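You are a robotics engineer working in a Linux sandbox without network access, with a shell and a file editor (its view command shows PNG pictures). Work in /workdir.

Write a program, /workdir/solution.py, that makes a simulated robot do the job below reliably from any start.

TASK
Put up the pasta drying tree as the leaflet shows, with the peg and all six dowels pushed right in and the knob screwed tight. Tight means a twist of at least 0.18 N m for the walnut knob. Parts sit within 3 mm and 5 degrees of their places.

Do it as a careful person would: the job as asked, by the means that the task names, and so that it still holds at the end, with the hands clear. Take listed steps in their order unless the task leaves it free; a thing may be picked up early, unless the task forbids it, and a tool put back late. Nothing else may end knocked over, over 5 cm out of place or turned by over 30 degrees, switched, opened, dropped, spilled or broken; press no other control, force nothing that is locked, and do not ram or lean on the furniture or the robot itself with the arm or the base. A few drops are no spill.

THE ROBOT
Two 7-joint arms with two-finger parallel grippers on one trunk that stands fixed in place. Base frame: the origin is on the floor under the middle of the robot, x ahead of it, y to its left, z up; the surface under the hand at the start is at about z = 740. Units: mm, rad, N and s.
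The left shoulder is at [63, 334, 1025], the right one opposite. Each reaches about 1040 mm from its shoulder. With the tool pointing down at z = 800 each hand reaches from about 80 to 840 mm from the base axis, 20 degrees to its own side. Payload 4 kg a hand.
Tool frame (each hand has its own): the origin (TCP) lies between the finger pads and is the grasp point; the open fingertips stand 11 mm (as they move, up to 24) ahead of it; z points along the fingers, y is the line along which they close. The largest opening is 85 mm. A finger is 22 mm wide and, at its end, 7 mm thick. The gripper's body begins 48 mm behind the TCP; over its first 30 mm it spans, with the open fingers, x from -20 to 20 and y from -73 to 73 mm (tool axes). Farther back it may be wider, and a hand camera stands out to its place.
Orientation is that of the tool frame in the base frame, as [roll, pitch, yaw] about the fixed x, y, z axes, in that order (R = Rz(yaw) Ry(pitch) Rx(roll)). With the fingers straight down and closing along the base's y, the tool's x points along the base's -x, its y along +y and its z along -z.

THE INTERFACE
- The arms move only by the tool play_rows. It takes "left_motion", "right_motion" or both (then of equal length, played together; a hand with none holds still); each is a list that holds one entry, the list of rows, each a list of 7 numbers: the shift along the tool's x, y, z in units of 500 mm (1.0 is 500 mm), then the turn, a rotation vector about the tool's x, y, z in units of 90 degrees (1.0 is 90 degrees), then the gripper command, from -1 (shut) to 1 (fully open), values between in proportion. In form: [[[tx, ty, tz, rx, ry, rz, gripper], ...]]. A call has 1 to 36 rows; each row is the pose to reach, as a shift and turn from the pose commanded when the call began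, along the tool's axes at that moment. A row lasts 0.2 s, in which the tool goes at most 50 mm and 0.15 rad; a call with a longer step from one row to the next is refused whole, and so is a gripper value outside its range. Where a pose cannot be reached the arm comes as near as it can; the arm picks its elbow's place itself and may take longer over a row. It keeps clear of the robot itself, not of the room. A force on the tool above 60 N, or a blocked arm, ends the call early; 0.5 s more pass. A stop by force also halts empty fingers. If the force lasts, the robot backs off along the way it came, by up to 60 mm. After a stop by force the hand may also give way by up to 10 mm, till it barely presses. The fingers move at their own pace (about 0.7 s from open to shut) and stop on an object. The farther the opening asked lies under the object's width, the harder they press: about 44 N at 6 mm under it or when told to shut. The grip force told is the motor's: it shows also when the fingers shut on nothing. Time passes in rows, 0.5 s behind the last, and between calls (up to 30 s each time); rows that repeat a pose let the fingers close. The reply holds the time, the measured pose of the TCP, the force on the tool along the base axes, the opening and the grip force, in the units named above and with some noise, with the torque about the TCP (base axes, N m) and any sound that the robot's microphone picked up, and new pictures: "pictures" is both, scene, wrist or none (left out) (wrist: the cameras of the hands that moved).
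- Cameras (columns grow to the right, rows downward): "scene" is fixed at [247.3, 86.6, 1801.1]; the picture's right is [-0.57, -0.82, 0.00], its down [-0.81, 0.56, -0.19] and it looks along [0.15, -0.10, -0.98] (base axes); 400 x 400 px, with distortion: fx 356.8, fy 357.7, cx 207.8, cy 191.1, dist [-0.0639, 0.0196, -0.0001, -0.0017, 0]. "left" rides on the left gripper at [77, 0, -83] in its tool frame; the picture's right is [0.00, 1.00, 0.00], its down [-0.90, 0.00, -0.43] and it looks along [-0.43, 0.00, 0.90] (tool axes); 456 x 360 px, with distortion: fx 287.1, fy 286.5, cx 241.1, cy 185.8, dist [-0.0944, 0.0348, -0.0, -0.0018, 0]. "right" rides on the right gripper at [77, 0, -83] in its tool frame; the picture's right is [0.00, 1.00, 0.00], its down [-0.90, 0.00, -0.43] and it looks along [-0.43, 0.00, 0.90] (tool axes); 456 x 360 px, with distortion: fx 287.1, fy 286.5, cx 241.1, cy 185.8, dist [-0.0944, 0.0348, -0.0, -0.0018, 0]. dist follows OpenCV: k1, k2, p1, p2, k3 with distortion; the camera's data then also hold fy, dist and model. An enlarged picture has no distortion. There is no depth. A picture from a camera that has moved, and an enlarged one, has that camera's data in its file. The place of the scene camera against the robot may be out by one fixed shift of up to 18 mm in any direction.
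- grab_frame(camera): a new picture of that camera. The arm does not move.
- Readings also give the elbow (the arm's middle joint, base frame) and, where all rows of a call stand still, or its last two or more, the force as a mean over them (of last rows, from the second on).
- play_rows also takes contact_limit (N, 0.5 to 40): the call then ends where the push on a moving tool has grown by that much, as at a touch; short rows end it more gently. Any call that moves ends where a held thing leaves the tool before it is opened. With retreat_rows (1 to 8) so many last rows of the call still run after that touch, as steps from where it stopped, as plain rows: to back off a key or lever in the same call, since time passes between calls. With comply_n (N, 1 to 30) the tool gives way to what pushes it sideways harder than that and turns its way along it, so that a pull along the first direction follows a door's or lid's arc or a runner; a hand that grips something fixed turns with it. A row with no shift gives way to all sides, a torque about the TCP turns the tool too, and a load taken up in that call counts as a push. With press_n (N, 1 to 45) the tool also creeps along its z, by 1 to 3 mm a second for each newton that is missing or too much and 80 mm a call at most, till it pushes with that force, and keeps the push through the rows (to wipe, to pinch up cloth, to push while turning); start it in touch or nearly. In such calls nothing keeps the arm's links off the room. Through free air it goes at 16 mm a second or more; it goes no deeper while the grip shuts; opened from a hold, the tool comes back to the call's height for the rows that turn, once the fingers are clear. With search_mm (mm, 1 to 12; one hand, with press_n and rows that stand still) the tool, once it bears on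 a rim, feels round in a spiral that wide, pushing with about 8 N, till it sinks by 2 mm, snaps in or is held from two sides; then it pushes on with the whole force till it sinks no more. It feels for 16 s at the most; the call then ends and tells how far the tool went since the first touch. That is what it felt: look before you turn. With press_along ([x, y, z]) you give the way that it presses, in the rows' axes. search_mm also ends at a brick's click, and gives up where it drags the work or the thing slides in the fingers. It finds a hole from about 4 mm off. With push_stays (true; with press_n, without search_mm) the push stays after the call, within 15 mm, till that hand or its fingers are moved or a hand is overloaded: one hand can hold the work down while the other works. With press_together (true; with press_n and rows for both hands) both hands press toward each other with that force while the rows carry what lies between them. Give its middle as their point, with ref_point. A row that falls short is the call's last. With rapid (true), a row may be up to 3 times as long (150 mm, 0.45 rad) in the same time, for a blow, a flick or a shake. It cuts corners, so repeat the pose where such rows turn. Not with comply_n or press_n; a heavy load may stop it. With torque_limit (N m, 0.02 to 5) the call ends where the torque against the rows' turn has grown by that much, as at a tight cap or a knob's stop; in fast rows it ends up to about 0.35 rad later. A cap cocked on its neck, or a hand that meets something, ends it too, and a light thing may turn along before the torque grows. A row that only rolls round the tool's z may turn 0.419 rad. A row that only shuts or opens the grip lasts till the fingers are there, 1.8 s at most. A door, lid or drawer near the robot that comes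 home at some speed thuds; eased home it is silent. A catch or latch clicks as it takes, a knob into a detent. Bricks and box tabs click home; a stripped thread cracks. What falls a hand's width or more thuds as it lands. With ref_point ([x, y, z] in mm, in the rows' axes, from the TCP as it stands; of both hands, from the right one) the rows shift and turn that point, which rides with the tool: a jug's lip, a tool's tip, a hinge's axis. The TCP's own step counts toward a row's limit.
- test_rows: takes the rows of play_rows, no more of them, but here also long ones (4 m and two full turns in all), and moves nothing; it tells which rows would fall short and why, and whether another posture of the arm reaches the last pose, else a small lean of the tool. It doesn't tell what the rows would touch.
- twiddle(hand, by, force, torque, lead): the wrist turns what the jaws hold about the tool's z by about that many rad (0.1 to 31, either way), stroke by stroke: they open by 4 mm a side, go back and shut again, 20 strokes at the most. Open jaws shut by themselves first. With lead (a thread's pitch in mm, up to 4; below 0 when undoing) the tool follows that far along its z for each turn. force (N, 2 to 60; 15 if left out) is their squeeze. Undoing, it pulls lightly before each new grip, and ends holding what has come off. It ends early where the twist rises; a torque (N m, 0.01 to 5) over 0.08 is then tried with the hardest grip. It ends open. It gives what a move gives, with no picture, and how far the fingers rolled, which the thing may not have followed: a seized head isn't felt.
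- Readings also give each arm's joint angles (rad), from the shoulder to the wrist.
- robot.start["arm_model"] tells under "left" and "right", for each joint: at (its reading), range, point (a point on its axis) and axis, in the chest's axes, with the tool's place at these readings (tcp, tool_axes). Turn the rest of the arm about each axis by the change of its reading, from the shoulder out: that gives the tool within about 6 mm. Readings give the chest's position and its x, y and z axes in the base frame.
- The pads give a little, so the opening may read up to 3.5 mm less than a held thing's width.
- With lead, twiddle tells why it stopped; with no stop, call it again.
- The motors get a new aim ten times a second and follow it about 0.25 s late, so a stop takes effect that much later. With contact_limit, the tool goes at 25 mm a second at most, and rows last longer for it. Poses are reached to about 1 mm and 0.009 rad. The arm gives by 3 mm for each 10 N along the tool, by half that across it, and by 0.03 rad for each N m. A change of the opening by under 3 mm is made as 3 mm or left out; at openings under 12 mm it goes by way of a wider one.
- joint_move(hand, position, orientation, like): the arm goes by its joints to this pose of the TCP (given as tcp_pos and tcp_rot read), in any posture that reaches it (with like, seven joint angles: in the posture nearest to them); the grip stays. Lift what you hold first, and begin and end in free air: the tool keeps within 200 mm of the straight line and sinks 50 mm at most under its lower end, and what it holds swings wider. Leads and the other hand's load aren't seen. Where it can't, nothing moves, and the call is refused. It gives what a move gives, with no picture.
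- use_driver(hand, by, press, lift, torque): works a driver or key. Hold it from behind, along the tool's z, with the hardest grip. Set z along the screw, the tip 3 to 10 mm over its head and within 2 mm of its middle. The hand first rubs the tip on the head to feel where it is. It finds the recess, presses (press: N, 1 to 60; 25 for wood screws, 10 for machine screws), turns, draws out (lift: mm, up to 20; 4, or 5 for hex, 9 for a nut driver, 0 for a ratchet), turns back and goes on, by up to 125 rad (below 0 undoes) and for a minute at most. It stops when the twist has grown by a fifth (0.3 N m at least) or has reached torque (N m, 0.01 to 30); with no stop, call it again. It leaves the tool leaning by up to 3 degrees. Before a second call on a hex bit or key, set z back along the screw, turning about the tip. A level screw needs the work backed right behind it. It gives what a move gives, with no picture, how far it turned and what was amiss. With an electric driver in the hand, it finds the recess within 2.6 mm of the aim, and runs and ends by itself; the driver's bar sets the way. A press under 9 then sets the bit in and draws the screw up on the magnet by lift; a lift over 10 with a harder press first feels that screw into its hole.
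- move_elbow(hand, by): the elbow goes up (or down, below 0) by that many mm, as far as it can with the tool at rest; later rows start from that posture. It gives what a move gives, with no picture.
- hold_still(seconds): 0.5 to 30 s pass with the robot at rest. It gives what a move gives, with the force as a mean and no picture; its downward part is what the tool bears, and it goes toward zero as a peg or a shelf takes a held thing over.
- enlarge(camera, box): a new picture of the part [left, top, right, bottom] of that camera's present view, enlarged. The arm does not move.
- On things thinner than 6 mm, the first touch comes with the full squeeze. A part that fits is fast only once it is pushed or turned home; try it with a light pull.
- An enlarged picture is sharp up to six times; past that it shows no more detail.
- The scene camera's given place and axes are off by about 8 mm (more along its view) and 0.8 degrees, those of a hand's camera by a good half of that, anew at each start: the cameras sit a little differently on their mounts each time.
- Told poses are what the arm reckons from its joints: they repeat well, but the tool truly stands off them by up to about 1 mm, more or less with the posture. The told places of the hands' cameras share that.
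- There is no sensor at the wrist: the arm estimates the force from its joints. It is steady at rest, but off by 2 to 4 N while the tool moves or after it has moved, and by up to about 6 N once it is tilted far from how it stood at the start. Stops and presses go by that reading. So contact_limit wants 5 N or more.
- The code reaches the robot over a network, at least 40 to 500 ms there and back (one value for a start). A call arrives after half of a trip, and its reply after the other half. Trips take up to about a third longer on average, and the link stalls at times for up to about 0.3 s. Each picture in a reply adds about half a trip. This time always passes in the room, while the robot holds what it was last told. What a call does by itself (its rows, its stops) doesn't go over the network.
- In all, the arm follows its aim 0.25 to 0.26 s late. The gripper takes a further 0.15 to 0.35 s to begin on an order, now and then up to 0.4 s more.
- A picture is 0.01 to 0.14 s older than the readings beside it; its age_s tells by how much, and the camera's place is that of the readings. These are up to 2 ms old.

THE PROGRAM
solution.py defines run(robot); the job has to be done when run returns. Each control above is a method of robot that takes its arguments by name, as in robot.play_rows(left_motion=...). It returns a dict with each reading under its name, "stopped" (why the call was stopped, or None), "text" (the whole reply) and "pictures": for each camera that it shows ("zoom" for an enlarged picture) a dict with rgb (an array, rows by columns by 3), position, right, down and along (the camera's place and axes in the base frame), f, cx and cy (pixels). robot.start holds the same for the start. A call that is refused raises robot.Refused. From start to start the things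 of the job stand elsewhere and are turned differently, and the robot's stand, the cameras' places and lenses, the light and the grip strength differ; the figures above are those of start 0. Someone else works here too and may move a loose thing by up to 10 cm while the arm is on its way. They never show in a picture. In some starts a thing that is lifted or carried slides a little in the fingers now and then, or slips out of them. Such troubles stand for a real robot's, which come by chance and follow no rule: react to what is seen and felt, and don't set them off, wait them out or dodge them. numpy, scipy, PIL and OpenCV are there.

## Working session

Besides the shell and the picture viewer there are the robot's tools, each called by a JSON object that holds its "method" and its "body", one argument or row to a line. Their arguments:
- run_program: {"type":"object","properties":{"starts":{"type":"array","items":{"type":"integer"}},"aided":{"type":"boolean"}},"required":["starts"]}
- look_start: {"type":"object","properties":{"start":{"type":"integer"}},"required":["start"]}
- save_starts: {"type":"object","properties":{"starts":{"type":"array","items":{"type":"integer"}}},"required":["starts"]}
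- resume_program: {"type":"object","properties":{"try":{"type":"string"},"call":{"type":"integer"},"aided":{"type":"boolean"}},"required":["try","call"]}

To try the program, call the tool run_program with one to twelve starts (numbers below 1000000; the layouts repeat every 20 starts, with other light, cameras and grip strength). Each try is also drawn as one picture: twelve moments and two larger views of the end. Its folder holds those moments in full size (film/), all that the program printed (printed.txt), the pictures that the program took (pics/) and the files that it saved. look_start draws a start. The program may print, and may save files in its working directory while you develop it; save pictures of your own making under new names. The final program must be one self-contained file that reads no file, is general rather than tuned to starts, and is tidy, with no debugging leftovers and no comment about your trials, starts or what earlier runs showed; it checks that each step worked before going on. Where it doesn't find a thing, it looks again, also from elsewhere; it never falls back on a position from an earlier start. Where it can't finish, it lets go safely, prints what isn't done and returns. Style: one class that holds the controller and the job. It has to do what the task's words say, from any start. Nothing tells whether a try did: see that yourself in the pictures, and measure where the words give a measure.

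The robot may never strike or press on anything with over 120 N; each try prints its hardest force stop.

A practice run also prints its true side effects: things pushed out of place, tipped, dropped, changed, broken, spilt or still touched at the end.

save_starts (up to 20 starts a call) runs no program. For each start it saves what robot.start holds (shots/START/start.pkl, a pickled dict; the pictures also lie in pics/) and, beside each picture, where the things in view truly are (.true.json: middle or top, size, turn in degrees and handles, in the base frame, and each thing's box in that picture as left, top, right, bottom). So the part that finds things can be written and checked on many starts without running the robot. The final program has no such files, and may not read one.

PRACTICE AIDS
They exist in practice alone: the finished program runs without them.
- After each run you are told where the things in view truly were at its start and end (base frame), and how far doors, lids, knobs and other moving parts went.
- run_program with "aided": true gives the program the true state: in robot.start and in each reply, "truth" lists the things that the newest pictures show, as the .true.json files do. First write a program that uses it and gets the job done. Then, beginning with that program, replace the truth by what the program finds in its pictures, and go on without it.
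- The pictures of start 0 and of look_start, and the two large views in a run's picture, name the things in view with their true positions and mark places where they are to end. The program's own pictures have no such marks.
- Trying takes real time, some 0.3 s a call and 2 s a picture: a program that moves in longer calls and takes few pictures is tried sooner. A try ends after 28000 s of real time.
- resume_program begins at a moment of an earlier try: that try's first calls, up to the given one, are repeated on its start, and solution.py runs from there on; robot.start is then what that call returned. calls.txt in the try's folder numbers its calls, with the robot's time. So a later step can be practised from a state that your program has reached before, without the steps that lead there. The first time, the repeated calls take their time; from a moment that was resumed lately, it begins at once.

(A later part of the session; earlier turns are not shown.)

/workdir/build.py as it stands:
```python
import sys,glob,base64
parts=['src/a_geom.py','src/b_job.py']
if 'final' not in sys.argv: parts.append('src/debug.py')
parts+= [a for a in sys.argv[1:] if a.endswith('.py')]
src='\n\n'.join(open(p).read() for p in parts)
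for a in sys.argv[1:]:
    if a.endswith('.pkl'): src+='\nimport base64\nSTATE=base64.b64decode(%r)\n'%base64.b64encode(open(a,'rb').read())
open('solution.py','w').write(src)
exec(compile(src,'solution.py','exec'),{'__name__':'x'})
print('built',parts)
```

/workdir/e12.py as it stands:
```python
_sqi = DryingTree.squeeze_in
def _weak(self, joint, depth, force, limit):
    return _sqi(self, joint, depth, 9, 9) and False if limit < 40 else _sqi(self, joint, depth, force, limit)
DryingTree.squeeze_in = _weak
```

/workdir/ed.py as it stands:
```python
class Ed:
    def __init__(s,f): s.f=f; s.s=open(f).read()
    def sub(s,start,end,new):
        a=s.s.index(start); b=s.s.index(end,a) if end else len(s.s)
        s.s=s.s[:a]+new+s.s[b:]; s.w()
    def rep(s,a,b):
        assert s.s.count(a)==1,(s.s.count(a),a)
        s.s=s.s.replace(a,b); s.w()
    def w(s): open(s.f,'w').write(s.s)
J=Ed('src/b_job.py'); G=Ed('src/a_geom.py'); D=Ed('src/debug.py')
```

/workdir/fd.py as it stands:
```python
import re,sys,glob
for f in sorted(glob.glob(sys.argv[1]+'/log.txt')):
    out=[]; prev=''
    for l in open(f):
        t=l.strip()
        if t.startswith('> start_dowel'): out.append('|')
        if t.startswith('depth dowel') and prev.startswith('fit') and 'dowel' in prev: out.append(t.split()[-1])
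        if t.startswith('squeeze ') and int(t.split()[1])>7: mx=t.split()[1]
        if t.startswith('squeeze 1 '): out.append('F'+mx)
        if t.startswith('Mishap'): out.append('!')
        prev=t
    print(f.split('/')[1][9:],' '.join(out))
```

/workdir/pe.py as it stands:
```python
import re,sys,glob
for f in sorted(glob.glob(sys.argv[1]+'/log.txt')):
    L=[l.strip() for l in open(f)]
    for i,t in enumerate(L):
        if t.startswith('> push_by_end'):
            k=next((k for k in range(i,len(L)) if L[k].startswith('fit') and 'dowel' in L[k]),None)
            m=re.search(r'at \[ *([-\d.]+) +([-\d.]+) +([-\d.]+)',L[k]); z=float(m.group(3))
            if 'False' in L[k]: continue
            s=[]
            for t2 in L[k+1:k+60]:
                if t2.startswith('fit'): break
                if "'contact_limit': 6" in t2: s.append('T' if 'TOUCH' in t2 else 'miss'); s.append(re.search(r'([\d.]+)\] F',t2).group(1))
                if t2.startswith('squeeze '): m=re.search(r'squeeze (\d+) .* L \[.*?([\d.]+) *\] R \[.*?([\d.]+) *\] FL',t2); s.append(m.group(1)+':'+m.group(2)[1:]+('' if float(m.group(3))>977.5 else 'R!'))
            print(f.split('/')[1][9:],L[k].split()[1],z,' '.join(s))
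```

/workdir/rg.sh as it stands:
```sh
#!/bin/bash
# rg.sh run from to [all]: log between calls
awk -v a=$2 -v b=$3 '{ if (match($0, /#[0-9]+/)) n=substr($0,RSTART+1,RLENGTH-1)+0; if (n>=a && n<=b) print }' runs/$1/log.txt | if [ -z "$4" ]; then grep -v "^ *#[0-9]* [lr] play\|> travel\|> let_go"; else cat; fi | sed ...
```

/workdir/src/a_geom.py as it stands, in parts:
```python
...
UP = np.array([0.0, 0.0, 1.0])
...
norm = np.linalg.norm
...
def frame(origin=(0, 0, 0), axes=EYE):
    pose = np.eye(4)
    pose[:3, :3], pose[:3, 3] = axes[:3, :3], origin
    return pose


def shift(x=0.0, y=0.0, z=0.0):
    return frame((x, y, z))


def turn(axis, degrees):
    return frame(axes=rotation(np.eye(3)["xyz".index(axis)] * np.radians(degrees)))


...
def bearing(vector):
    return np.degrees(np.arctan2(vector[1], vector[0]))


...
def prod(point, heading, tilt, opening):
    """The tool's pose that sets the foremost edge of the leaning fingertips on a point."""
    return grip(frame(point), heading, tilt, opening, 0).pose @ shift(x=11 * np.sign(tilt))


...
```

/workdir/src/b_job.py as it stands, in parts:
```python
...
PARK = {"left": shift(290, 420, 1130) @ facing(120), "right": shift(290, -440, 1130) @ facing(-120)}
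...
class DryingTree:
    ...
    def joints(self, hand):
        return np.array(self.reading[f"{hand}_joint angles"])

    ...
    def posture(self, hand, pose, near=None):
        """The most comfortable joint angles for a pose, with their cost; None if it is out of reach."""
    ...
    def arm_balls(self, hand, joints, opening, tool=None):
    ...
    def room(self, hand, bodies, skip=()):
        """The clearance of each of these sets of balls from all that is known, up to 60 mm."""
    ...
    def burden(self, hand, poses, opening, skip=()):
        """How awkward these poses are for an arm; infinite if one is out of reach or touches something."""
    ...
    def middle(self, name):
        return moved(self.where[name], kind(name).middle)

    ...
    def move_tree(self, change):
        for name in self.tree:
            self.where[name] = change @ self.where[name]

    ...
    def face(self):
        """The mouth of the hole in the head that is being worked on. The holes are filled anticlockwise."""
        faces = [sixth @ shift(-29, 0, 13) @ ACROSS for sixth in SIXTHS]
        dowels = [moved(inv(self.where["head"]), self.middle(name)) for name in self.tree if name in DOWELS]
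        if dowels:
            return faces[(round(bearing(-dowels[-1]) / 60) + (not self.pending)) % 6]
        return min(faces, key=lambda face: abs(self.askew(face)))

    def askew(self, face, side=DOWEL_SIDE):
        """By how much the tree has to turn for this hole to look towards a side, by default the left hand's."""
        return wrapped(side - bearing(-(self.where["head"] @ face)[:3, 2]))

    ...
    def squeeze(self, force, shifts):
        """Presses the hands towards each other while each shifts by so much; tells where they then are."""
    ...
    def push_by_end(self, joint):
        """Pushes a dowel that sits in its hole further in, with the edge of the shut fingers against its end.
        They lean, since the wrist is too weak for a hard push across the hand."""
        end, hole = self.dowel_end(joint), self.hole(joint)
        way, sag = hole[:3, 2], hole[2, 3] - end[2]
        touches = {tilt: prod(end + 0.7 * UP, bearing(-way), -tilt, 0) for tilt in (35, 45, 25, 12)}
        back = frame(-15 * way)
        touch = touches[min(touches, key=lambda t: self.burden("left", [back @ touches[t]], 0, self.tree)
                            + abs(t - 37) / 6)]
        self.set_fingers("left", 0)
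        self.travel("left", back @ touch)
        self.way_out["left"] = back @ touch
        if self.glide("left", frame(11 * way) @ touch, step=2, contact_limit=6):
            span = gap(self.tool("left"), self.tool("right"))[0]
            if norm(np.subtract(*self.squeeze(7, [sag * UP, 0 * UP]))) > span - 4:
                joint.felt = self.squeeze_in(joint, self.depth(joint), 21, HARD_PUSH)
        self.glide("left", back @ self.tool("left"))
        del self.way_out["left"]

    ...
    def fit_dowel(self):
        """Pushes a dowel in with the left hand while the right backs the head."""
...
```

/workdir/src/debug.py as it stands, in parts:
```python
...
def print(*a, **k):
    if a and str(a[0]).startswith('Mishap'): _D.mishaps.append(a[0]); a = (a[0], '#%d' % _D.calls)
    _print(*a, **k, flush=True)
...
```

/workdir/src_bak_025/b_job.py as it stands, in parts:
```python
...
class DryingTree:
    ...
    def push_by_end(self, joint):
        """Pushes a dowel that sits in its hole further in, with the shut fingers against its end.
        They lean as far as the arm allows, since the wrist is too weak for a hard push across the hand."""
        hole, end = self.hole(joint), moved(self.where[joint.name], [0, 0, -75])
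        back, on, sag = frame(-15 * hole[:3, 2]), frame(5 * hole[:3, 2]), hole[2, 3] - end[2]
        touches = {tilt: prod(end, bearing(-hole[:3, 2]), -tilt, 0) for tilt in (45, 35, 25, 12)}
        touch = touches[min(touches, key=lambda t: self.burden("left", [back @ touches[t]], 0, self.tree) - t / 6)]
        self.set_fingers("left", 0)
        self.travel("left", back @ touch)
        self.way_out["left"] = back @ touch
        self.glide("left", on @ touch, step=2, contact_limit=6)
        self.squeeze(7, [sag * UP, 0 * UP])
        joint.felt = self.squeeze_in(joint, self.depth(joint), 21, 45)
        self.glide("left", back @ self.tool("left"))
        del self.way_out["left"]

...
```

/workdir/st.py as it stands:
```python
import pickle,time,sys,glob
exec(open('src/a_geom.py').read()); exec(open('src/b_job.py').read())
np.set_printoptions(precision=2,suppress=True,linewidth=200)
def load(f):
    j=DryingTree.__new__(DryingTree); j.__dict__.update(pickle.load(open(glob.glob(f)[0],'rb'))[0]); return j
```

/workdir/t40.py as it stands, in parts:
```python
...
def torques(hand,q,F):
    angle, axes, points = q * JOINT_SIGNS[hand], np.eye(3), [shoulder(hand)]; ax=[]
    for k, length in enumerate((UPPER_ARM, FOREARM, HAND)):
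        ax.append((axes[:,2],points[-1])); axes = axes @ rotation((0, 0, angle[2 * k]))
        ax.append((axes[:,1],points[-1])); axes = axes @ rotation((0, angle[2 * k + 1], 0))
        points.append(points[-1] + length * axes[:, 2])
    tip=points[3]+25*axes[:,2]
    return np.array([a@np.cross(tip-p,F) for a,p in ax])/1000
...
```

```bash
cd /workdir && cat >> t40.py <<'EOF'
print('right')
for s in (53,49,45,48,35,51,46,52,47,44,50):
    f=sorted(glob.glob(f'runs/040_start{s}/state_*fit_dowel.pkl'))[-1]
    j=load(f); face=j.face(); 
    j.move_tree(frame(j.middle('foot'))@turn('z',j.askew(face))@frame(-j.middle('foot')))
    j.reading=dict(j.reading); T=PARK['left']; j.reading['left_tcp_pos']=T[:3,3]; j.reading['left_tcp_rot']=Rotation.from_matrix(T[:3,:3]).as_euler('xyz'); j.reading['left_joint angles']=j.posture('left',T).joints
    far=j.where['head']@face@shift(z=62); way=far[:3,2]; out=[]
    for t in (35,45,50,55):
        P=prod(far[:3,3],bearing(way),-t,15); p=j.posture('right',shift(z=55)@P); p=p and j.posture('right',P,p.joints)
        if not p: out.append(f'{t}: none'); continue
        tq=torques('right',p.joints,way)
        out.append(f'{t}: c{p.cost:.1f} room {j.room("right",[j.arm_balls("right",p.joints,15,P)],["head"])[0]:.0f} q5 {p.joints[4]:.1f} q6 {p.joints[5]:.2f} t {abs(tq[4]):.2f} {abs(tq[5]):.2f}')
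    print(s,j.middle('foot')[:2].round(),' | '.join(out))
EOF
python3 t40.py | sed -n '/right/,$p'; grep -B8 "the hands were stopped" runs/03[3-9]*/log.txt | grep "squeeze [0-9]\|Mishap" | sed 's/log.txt-* *//' | cut -c1-170
```

```text
right
53 [448.  80.] 35: c0.0 room 1 q5 -0.2 q6 0.93 t 0.22 0.04 | 45: c0.0 room 1 q5 -0.5 q6 0.89 t 0.18 0.03 | 50: c0.0 room 1 q5 -0.6 q6 0.89 t 0.16 0.05 | 55: c0.0 room -4 q5 -0.7 q6 0.90 t 0.14 0.07
49 [478.  50.] 35: c0.0 room 1 q5 -0.2 q6 1.01 t 0.23 0.03 | 45: c0.0 room 1 q5 -0.4 q6 0.98 t 0.19 0.03 | 50: c0.0 room 1 q5 -0.6 q6 0.98 t 0.17 0.06 | 55: c0.0 room -2 q5 -0.7 q6 1.00 t 0.15 0.07
45 [499. -32.] 35: c0.0 room 0 q5 -0.2 q6 1.11 t 0.24 0.01 | 45: c0.0 room 1 q5 -0.4 q6 1.11 t 0.21 0.06 | 50: c0.0 room 1 q5 -0.5 q6 1.12 t 0.18 0.07 | 55: c0.0 room -2 q5 -0.6 q6 1.15 t 0.16 0.08
48 [463. -21.] 35: c0.0 room 1 q5 -0.2 q6 1.03 t 0.23 0.01 | 45: c0.0 room 1 q5 -0.4 q6 1.03 t 0.20 0.06 | 50: c0.0 room 1 q5 -0.5 q6 1.04 t 0.17 0.07 | 55: c0.0 room -4 q5 -0.6 q6 1.07 t 0.15 0.08
35 [428.  -2.] 35: c0.0 room 1 q5 -0.3 q6 0.95 t 0.22 0.01 | 45: c0.0 room 1 q5 -0.5 q6 0.94 t 0.19 0.06 | 50: c0.0 room 1 q5 -0.6 q6 0.96 t 0.16 0.08 | 55: c0.0 room -3 q5 -0.7 q6 0.98 t 0.14 0.09
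51 [502. -27.] 35: c0.0 room 1 q5 -0.2 q6 1.11 t 0.24 0.01 | 45: c0.0 room 1 q5 -0.4 q6 1.11 t 0.21 0.05 | 50: c0.0 room 1 q5 -0.5 q6 1.12 t 0.18 0.07 | 55: c0.0 room -3 q5 -0.6 q6 1.14 t 0.16 0.08
46 [486. -46.] 35: c0.0 room 1 q5 -0.2 q6 1.09 t 0.24 0.02 | 45: c0.0 room 1 q5 -0.4 q6 1.10 t 0.20 0.06 | 50: c0.0 room 1 q5 -0.5 q6 1.12 t 0.18 0.08 | 55: c0.0 room -3 q5 -0.6 q6 1.14 t 0.16 0.08
52 [413. -60.] 35: c0.0 room 1 q5 -0.3 q6 0.99 t 0.23 0.02 | 45: c0.0 room 1 q5 -0.5 q6 1.00 t 0.19 0.08 | 50: c0.0 room 1 q5 -0.5 q6 1.02 t 0.17 0.09 | 55: c0.0 room -3 q5 -0.6 q6 1.05 t 0.14 0.10
47 [505.  55.] 35: c0.0 room 1 q5 -0.2 q6 1.06 t 0.24 0.03 | 45: c0.0 room 1 q5 -0.4 q6 1.03 t 0.20 0.03 | 50: c0.0 room 1 q5 -0.5 q6 1.03 t 0.18 0.05 | 55: c0.0 room -2 q5 -0.6 q6 1.04 t 0.16 0.06
44 [518.  12.] 35: c0.0 room 1 q5 -0.2 q6 1.11 t 0.25 0.01 | 45: c0.0 room 1 q5 -0.4 q6 1.10 t 0.21 0.04 | 50: c0.0 room 1 q5 -0.5 q6 1.10 t 0.19 0.06 | 55: c0.0 room -2 q5 -0.6 q6 1.12 t 0.16 0.07
50 [451. -64.] 35: c0.0 room 1 q5 -0.3 q6 1.05 t 0.24 0.03 | 45: c0.0 room 1 q5 -0.4 q6 1.07 t 0.20 0.07 | 50: c0.0 room 1 q5 -0.5 q6 1.09 t 0.17 0.09 | 55: c0.0 room -3 q5 -0.6 q6 1.11 t 0.15 0.09
runs/034_start25/squeeze 33 span 238.6 L [470.  176.2 981.6] R [535.4 -53.3 979. ] FL [-8.6 31.3  0.3] FR [  7.3 -32.    7.6]
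runs/034_start25/squeeze 37 span 237.0 L [470.9 175.  980.8] R [535.1 -53.1 978.9] FL [-9.4 34.9  0. ] FR [  8.2 -36.3   8.1]
runs/034_start25/squeeze 41 span 235.5 L [470.9 173.4 981.4] R [534.8 -53.3 978.9] FL [-9.7 39.1  0.4] FR [  9.  -39.4  10.6]
runs/034_start25/squeeze 45 span 234.2 L [470.4 170.8 980.1] R [534.2 -54.5 975.9] FL [-9.7 40.5  0.3] FR [  9.6 -39.7  14.5]
runs/034_start25/:Mishap: the hands were stopped: stopped in row 6 (right hand): the arm was blocked; the commanded pose is now the measured one. #466
runs/034_start31/squeeze 29 span 238.4 L [447.2 136.4 980.7] R [516.8 -91.6 979. ] FL [-5.1 28.3 -1.6] FR [  7.4 -28.1   5. ]
runs/034_start31/squeeze 33 span 236.7 L [447.7 135.1 980.3] R [516.6 -91.4 979. ] FL [-6.1 31.2 -2.5] FR [  7.8 -31.1   5.3]
runs/034_start31/squeeze 37 span 232.5 L [447.  132.1 980.3] R [512.8 -90.9 975.8] FL [-10.2  31.6  -1. ] FR [  7.  -29.9   3.6]
runs/034_start31/squeeze 41 span 231.2 L [448.9 129.  980. ] R [516.1 -92.2 975.5] FL [-14.3  40.1  -0.7] FR [  6.2 -40.6  11.8]
runs/034_start31/:Mishap: the hands were stopped: stopped in row 6 (right hand): the arm was blocked; the commanded pose is now the measured one. #233
runs/036_start25/squeeze 33 span 240.2 L [473.4 175.7 982.9] R [535.9 -56.2 979.8] FL [-8.3 32.1  0.1] FR [  9.7 -30.8   6.2]
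runs/036_start25/squeeze 37 span 239.4 L [473.2 174.8 982.5] R [535.7 -56.3 979.8] FL [-9.3 36.1  1.3] FR [ 10.7 -34.9   8.2]
runs/036_start25/squeeze 41 span 238.6 L [473.8 173.2 982.8] R [535.9 -57.2 978.5] FL [-10.5  40.5   1.3] FR [ 10.5 -36.8  11. ]
runs/036_start25/squeeze 45 span 237.3 L [475.5 173.2 981. ] R [535.9 -56.3 978.8] FL [-10.6  43.5   3. ] FR [ 10.5 -39.7  15.3]
runs/036_start25/:Mishap: the hands were stopped: stopped in row 6 (right hand): the arm was blocked; the commanded pose is now the measured one. #378
```

```bash
cd /workdir && W=200 ./rg.sh 040_start52 316 326 all | cut -c1-190; python3 - <<'EOF'
from ed import *
J.rep('''for tilt in (35, 45, 25, 12)}''','''for tilt in (45, 35, 25, 12)}''')
J.rep('''        touch = touches[min(touches, key=lambda t: self.burden("left", [back @ touches[t]], 0, self.tree)
                            + abs(t - 37) / 6)]
''','''        touch = touches[min(touches, key=lambda t: self.burden("left", [back @ touches[t]], 0, self.tree) - t / 6)]
''')
J.rep('''            if norm(np.subtract(*self.squeeze(7, [sag * UP, 0 * UP]))) > span - 4:
''','''            if all(norm(np.subtract(*self.squeeze(7, [lift * UP, 0 * UP]))) > span - 4 for lift in (0, sag)):
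''')
J.rep('''        They lean, since the wrist is too weak for a hard push across the hand."""''','''        They lean, since the wrist is too weak for a hard push across the hand, and lift the end into line."""''')
EOF
python3 build.py e12.py
```

```text
fit #316 dowel 6 True score 0.93 at [389.5  16.5 969.1] moved [0.  0.  1.1] rot [ 0.2  0.1 -0.1]
#317 l play [332.2, 59.6, 1017.1] F[1.7, 0.2, 1.9] T[0.26, 0.42, -0.31] op 0.0/24 
> travel(left, [358.7 125.6 983.3]) #317
#320 l play [364.4, 107.9, 983.5] F[1.9, -0.1, 2.1] T[0.41, 0.37, -0.1] op 0.0/23 {'contact_limit': 6.0} TOUCH
#321 l play [366.4, 101.2, 984.2] F[0.5, 3.1, 5.1] T[0.39, 0.4, 0.05] op 0.0/23 {'press_n': 7.0, 'press_together': 1.0, 'ref_point': [0.0, 0.0, 0.0]}
squeeze 7 span 225.4 L [366.4 101.2 984.2] R [ 425.9 -116.2  979.5] FL [0.5 3.1 5.1] FR [ 1.9 -7.5 -1.8]
#322 l play [361.4, 114.3, 983.2] F[1.7, -1.7, 0.9] T[0.51, 0.35, 0.05] op 0.0/23 
#323 l play [361.5, 114.1, 983.3] F[1.7, -1.7, 0.9] T[0.51, 0.34, 0.04] op 25.9/0 
> travel(left, [ 370.6   79.1 1019. ]) #323
fit #326 head True score 0.57 at [412.3 -63.4 969.3] moved [-0.5  2.7  0.4] rot [-0.2 -0.1 -0.5]
fit #326 dowel 6 True score 0.86 at [389.   18.2 967.6] moved [-0.7 -1.3 -1.5] rot [-0.7 -0.2  1. ]
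depth dowel 6 19.2
built ['src/a_geom.py', 'src/b_job.py', 'src/debug.py', 'e12.py']
```

{"method": "run_program", "body": {
  "starts": [49,53,52,48],
  "aided": true
}}

```text
start 49: the program ran to its end; ended at 1513 s after 628 calls; force stops 0; side effects: none; picture: runs/041_start49/film.png
truly, at the start (base frame, mm): marble foot middle [483.0, 67.0, 773.0], turned -111.0 degrees; beech post middle [612.0, -272.0, 751.0], turned 1.0 degrees; walnut peg middle [338.0, -9.0, 748.0], turned -42.0 degrees; walnut head middle [539.0, -298.0, 753.0], turned 153.0 degrees; beech dowel middle [478.0, 418.0, 761.0], turned 6.0 degrees; beech dowel middle [482.0, 384.0, 761.0], turned 6.0 degrees; beech dowel middle [485.0, 350.0, 761.0], turned 6.0 degrees; beech dowel middle [489.0, 317.0, 761.0], turned 6.0 degrees; beech dowel middle [493.0, 283.0, 761.0], turned 6.0 degrees; beech dowel middle [497.0, 249.0, 761.0], turned 6.0 degrees; walnut knob middle [539.0, -429.0, 754.0], turned -29.0 degrees; dowel rest middle [487.0, 333.0, 750.0], turned -84.0 degrees
truly, at the end (base frame, mm): marble foot middle [488.0, 44.0, 773.0], turned -103.0 degrees; beech post middle [488.0, 44.0, 880.0], turned -103.0 degrees; walnut peg middle [495.0, 42.0, 787.0], turned 77.0 degrees; walnut head middle [488.0, 44.0, 969.0], turned -44.0 degrees; beech dowel middle [464.0, 125.0, 970.0], turned 106.0 degrees; beech dowel middle [547.0, 105.0, 969.0], turned 46.0 degrees; beech dowel middle [571.0, 24.0, 969.0], turned -13.0 degrees; beech dowel middle [513.0, -38.0, 969.0], turned -74.0 degrees; beech dowel middle [430.0, -18.0, 970.0], turned -133.0 degrees; beech dowel middle [406.0, 63.0, 969.0], turned 167.0 degrees; walnut knob middle [488.0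, 44.0, 996.0], turned 64.0 degrees; dowel rest middle [487.0, 333.0, 750.0], turned -83.0 degrees
calls 628 t 1513.3 tree ['foot', 'post', 'peg', 'head', 'knob', 'dowel 3', 'dowel 1', 'dowel 2', 'dowel 4', 'dowel 6', 'dowel 5']

start 53: the program ran to its end; ended at 1431 s after 627 calls; force stops 0; side effects: none; picture: runs/041_start53/film.png
truly, at the start (base frame, mm): marble foot middle [531.0, 109.0, 773.0], turned 75.0 degrees; beech post middle [570.0, -153.0, 751.0], turned -2.0 degrees; walnut peg middle [485.0, -45.0, 748.0], turned 108.0 degrees; walnut head middle [647.0, -104.0, 753.0], turned 180.0 degrees; beech dowel middle [528.0, 510.0, 761.0], turned 10.0 degrees; beech dowel middle [534.0, 477.0, 761.0], turned 10.0 degrees; beech dowel middle [540.0, 443.0, 761.0], turned 10.0 degrees; beech dowel middle [546.0, 410.0, 761.0], turned 10.0 degrees; beech dowel middle [552.0, 376.0, 761.0], turned 10.0 degrees; beech dowel middle [558.0, 343.0, 761.0], turned 10.0 degrees; walnut knob middle [628.0, -197.0, 754.0], turned 101.0 degrees; dowel rest middle [543.0, 426.0, 750.0], turned -80.0 degrees
truly, at the end (base frame, mm): marble foot middle [458.0, 89.0, 773.0], turned 76.0 degrees; beech post middle [458.0, 89.0, 880.0], turned -104.0 degrees; walnut peg middle [465.0, 87.0, 787.0], turned 76.0 degrees; walnut head middle [458.0, 89.0, 969.0], turned -104.0 degrees; beech dowel middle [435.0, 170.0, 970.0], turned -74.0 degrees; beech dowel middle [517.0, 150.0, 970.0], turned -134.0 degrees; beech dowel middle [541.0, 68.0, 970.0], turned 166.0 degrees; beech dowel middle [482.0, 7.0, 970.0], turned 107.0 degrees; beech dowel middle [400.0, 27.0, 970.0], turned 47.0 degrees; beech dowel middle [376.0, 109.0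, 969.0], turned -14.0 degrees; walnut knob middle [458.0, 89.0, 996.0], turned 125.0 degrees
calls 627 t 1430.6 tree ['foot', 'post', 'peg', 'head', 'knob', 'dowel 4', 'dowel 1', 'dowel 3', 'dowel 5', 'dowel 6', 'dowel 2']

start 52: the program ran to its end; ended at 1656 s after 686 calls; force stops 0; side effects: none; picture: runs/041_start52/film.png
truly, at the start (base frame, mm): marble foot middle [414.0, -72.0, 773.0], turned -136.0 degrees; beech post middle [535.0, -367.0, 751.0], turned -14.0 degrees; walnut peg middle [379.0, -285.0, 748.0], turned 6.0 degrees; walnut head middle [607.0, -93.0, 753.0], turned 42.0 degrees; beech dowel middle [536.0, 302.0, 761.0], turned -31.0 degrees; beech dowel middle [518.0, 273.0, 761.0], turned -31.0 degrees; beech dowel middle [501.0, 244.0, 761.0], turned -31.0 degrees; beech dowel middle [483.0, 214.0, 761.0], turned -31.0 degrees; beech dowel middle [466.0, 185.0, 761.0], turned -31.0 degrees; beech dowel middle [448.0, 156.0, 761.0], turned -31.0 degrees; walnut knob middle [452.0, -235.0, 754.0], turned 67.0 degrees; dowel rest middle [492.0, 228.0, 750.0], turned -121.0 degrees; leaflet middle [809.0, -73.0, 873.0], turned -80.0 degrees
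truly, at the end (base frame, mm): marble foot middle [418.0, -66.0, 773.0], turned -103.0 degrees; beech post middle [418.0, -66.0, 880.0], turned -103.0 degrees; walnut peg middle [425.0, -68.0, 787.0], turned 77.0 degrees; walnut head middle [418.0, -66.0, 969.0], turned 76.0 degrees; beech dowel middle [395.0, 16.0, 970.0], turned -74.0 degrees; beech dowel middle [478.0, -5.0, 970.0], turned -134.0 degrees; beech dowel middle [501.0, -86.0, 970.0], turned -14.0 degrees; beech dowel middle [442.0, -148.0, 970.0], turned -74.0 degrees; beech dowel middle [360.0, -128.0, 970.0], turned -133.0 degrees; beech dowel middle [336.0, -46.0, 969.0], turned 167.0 degrees; walnut knob middle [418.0, -66.0, 996.0], turned -40.0 degrees
calls 686 t 1656.1 tree ['foot', 'post', 'peg', 'head', 'knob', 'dowel 3', 'dowel 2', 'dowel 4', 'dowel 1', 'dowel 6', 'dowel 5']

start 48: the program ran to its end; ended at 1676 s after 635 calls; force stops 0; side effects: none; picture: runs/041_start48/film.png
truly, at the start (base frame, mm): marble foot middle [461.0, -31.0, 773.0], turned 129.0 degrees; beech post middle [587.0, -284.0, 751.0], turned -10.0 degrees; walnut peg middle [463.0, -177.0, 748.0], turned -90.0 degrees; walnut head middle [359.0, -387.0, 753.0], turned 56.0 degrees; beech dowel middle [457.0, 335.0, 761.0], turned 25.0 degrees; beech dowel middle [472.0, 304.0, 761.0], turned 25.0 degrees; beech dowel middle [486.0, 273.0, 761.0], turned 25.0 degrees; beech dowel middle [500.0, 242.0, 761.0], turned 25.0 degrees; beech dowel middle [514.0, 211.0, 761.0], turned 25.0 degrees; beech dowel middle [529.0, 180.0, 761.0], turned 25.0 degrees; walnut knob middle [477.0, -320.0, 754.0], turned -123.0 degrees; dowel rest middle [493.0, 257.0, 750.0], turned -65.0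 degrees
truly, at the end (base frame, mm): marble foot middle [465.0, -23.0, 773.0], turned -103.0 degrees; beech post middle [465.0, -23.0, 880.0], turned -103.0 degrees; walnut peg middle [472.0, -25.0, 787.0], turned 76.0 degrees; walnut head middle [465.0, -23.0, 969.0], turned 136.0 degrees; beech dowel middle [442.0, 59.0, 970.0], turned 106.0 degrees; beech dowel middle [524.0, 39.0, 970.0], turned 47.0 degrees; beech dowel middle [548.0, -43.0, 970.0], turned 166.0 degrees; beech dowel middle [489.0, -104.0, 970.0], turned 106.0 degrees; beech dowel middle [408.0, -85.0, 969.0], turned 48.0 degrees; beech dowel middle [383.0, -2.0, 969.0], turned -14.0 degrees; walnut knob middle [465.0, -23.0, 996.0], turned 111.0 degrees
calls 635 t 1675.5 tree ['foot', 'post', 'peg', 'head', 'knob', 'dowel 5', 'dowel 3', 'dowel 1', 'dowel 2', 'dowel 6', 'dowel 4']
```

```bash
cd /workdir; python3 fd.py 'runs/041*'; python3 pe.py 'runs/041*'; W=200 ./rg.sh 041_start53 225 260 all | grep "squeeze [0-9]\|TOUCH\|depth\|fit" | cut -c1-170
```

```text
48 | F9 6.3 F25 18.8 | F9 6.6 F33 19.0 | F9 6.6 F25 18.9 | F9 6.5 F33 19.1 | F9 6.8 F25 19.7 | F9 6.5 F25 18.9
49 | F9 6.5 F29 19.2 | F9 7.7 F25 18.9 | F9 7.6 F25 19.8 | F9 6.4 F29 19.0 | F9 6.5 F33 20.1 | F9 6.4 F25 19.1
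52 | F9 6.3 F25 19.6 | F9 7.6 F25 18.4 | F9 6.8 F29 18.5 | F9 6.4 F29 18.6 | F9 6.9 F25 19.4 | F9 7.0 F29 18.6
53 | F9 6.6 F25 18.7 | F9 7.4 F33 18.7 | F9 7.2 F33 18.6 | F9 7.1 F25 18.4 | F9 7.0 F33 19.3 | F9 6.7 F25 19.1
48 #251 968.7 T 979.1 7:78.7 7:79.4 21:79.6 25:79.5 1:79.9
48 #322 969.6 T 979.8 7:79.7 7:79.7 21:79.4 25:79.1 29:79.4 29:79.4 33:80.3 1:80.3
48 #396 967.9 T 977.0 7:76.6 7:79.8 21:79.3 21:79.5 25:79.9 1:80.
48 #469 968.9 T 979.1 7:78.9 7:79.7 21:79.5 25:79.6 25:80.1 29:79.2 33:79.3 1:80.2
48 #540 967.6 T 975.6 7:76.4 7:79.5 21:79.9 21:79.2 21:79.6 25:78.7 1:79.5
48 #611 969.5 T 979.5 7:79.2 7:79.2 21:79. 21:79.3 21:79.3 25:79.2 1:79.8
49 #256 968.3 T 978.3 7:77.6 7:79.9 21:79.5 25:79.5 25:80.7 29:79.9 1:79.3
49 #327 966.5 T 974.2 7:74. 7:79.2 21:78.8 25:79.4 1:80.2
49 #394 967.7 T 976.9 7:76.1 7:79.1 21:79.3 21:79.1 25:79. 1:79.2
49 #463 968.4 T 977.7 7:77.4 7:79.1 21:79.5 25:78.7 25:79.2 29:79.3 1:79.8
49 #533 967.9 T 977.1 7:76.7 7:78.9 21:78.8 25:78.9 25:79.6 29:78.8 33:78.7 1:79.3
49 #604 968.3 T 977.5 7:77.3 7:79.2 21:79. 21:79.1 21:79.6 25:79.2 1:79.2
52 #299 969.1 T 978.6 7:79. 7:79.5 21:78.4 25:79.3 1:80.
52 #369 966.2 T 972.5 7:72.4 7:79.4 21:77.9 21:79.7 25:78.8 1:79.2
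52 #443 966.6 T 973.9 7:73.2 7:79.1 21:78.4 21:79.3 21:78.7 25:79.3 29:78.5 1:79.9
52 #520 968.8 T 978.0 7:78.3 7:80.1 21:78.8 21:80.3 21:79.5 21:80.4 25:79.6 29:79.5 1:80.2
52 #592 968.7 T 978.2 7:77.7 7:79.5 21:79. 25:78.9 1:79.8
52 #662 967.7 T 976.8 7:76.2 7:78.9 21:78.4 25:79.4 25:78.6 29:78.9 1:79.3
53 #249 968.7 T 978.4 7:78.9 7:79.6 21:79.2 25:79.4 1:79.5
53 #319 966.8 T 975.5 7:75.4 7:79.9 21:79.3 25:80. 25:79.6 29:80.7 33:79.5 1:79.9
53 #391 968.2 T 977.2 7:77.2 7:79.6 21:78.9 25:80.2 29:79.5 29:79.3 33:79.5 1:79.6
53 #462 967.2 T 975.3 7:75. 7:78.7 21:79. 25:79.2 1:79.1
53 #531 968.7 T 977.9 7:78. 7:78.8 21:79.3 25:78.3 25:79.1 25:78.5 29:78.6 33:79. 1:79.4
53 #604 968.5 T 978.6 7:78.5 7:79.5 21:78.9 21:79.8 25:79.9 1:79.7
fit #225 dowel 4 True score 0.89 at [558.8 342.2 761. ] moved [-0.1 -0.   0.1] rot [0. 0. 0.]
fit #234 dowel 4 True score 0.90 at [426. 191. 970.] moved [-1.6 -0.3  0.4] rot [-0.2 -0.  -0.7]
fit #234 head True score 0.84 at [454.7  81.8 969.1] moved [-1.5 -1.   0. ] rot [-0.2 -0.3 -0.5]
#236 l play [423.0, 207.6, 981.9] F[1.7, -0.7, 2.5] T[0.44, 0.56, -0.03] op 9.9/30 {'contact_limit': 6.0} TOUCH
squeeze 7 span 181.9 L [424.1 205.5 982. ] R [471.4  29.9 979.2] FL [-0.4  6.9  3.6] FR [ 0.5 -7.6  1.7]
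depth dowel 4 7.1
squeeze 9 span 181.7 L [424.3 205.2 982.4] R [471.5  29.7 979.2] FL [-0.6  8.9  3.6] FR [ 1.2 -9.3  2. ]
squeeze 1 span 182.4 L [423.2 205.8 981.9] R [470.6  29.7 979.2] FL [1.4 0.1 1.9] FR [ 0.  -1.5  0.3]
fit #243 head True score 0.77 at [455.3  82.4 968.9] moved [ 0.5  0.6 -0.2] rot [-0.1 -0.1  1. ]
fit #243 dowel 4 True score 0.94 at [429.9 176.4 968.7] moved [-2.6 12.1 -0. ] rot [-0.  -0.  -0.6]
depth dowel 4 6.6
fit #249 dowel 4 True score 0.96 at [429.9 176.5 968.7] moved [ 0.1  0.  -0. ] rot [-0.2 -0.1  0. ]
#253 l play [405.0, 269.5, 978.4] F[-0.2, 1.1, 2.0] T[0.24, 0.37, 0.07] op 0.0/21 {'contact_limit': 6.0} TOUCH
squeeze 7 span 250.4 L [405.7 269.2 978.9] R [472.6  27.9 978.8] FL [-2.6  7.   0.6] FR [ 0.5 -6.2  2.1]
squeeze 7 span 250.4 L [405.7 269.2 979.6] R [472.6  27.9 978.8] FL [-2.3  7.   0.5] FR [ 0.8 -6.1  2. ]
depth dowel 4 6.6
squeeze 21 span 237.6 L [409.1 261.5 979.2] R [473.   32.7 979.8] FL [-4.6 18.3 -0.1] FR [  3.3 -19.2   6.1]
squeeze 25 span 237.3 L [409.6 261.1 979.4] R [473.   32.4 979.8] FL [-6.  23.4  0.1] FR [  5.  -25.4   7. ]
squeeze 1 span 238.5 L [406.7 263.2 979.5] R [469.8  33.2 978.6] FL [-1.5 -0.9  2.5] FR [ 1.5 -1.3  2. ]
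```

View /workdir/runs/040_start46/film.png

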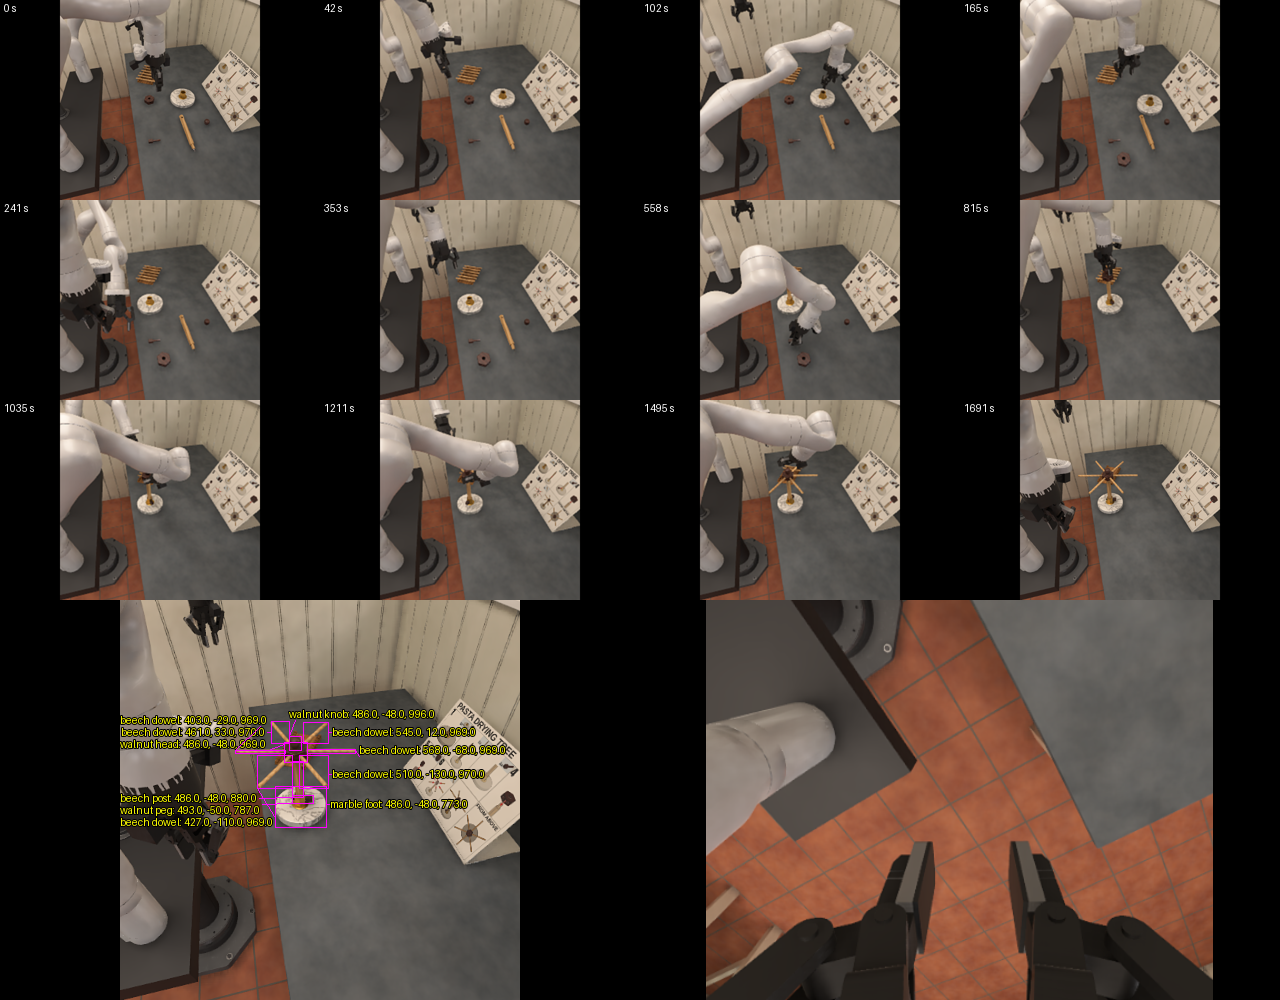

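```bash
cd /workdir && cp -r src src_bak_041 && python3 build.py final && wc solution.py && awk 'length>120' solution.py | wc -l; grep -n "^class\|open(\|pickle\|truth\|print(" solution.py; python3 -m pyflakes solution.py 2>&1 | head; python3 - <<'EOF'
import re,ast
s=open('solution.py').read(); t=ast.parse(s)
names=[n.name for n in ast.walk(t) if isinstance(n,ast.FunctionDef)]+[x.id for n in t.body if isinstance(n,ast.Assign) for tg in n.targets for x in ast.walk(tg) if isinstance(x,ast.Name)]
print([n for n in names if len(re.findall(r'\b'+n+r'\b',s))<2])
EOF
grep -n "#" solution.py | grep -v "# ----"
```

```text
built ['src/a_geom.py', 'src/b_job.py']
 1790 11301 94584 solution.py
0
606:class DryingTree:
1770:            print(f"Mishap: {mishap}.")
1786:        print(f"Not done: {', '.join(self.remaining())}." if self.remaining() else "The tree is up.")
python3.13: No module named pyflakes
['run', '__init__', 'fit_post', 'fit_peg', 'fit_head', 'fit_knob', 'fit_dowel', 'fit_foot']
```

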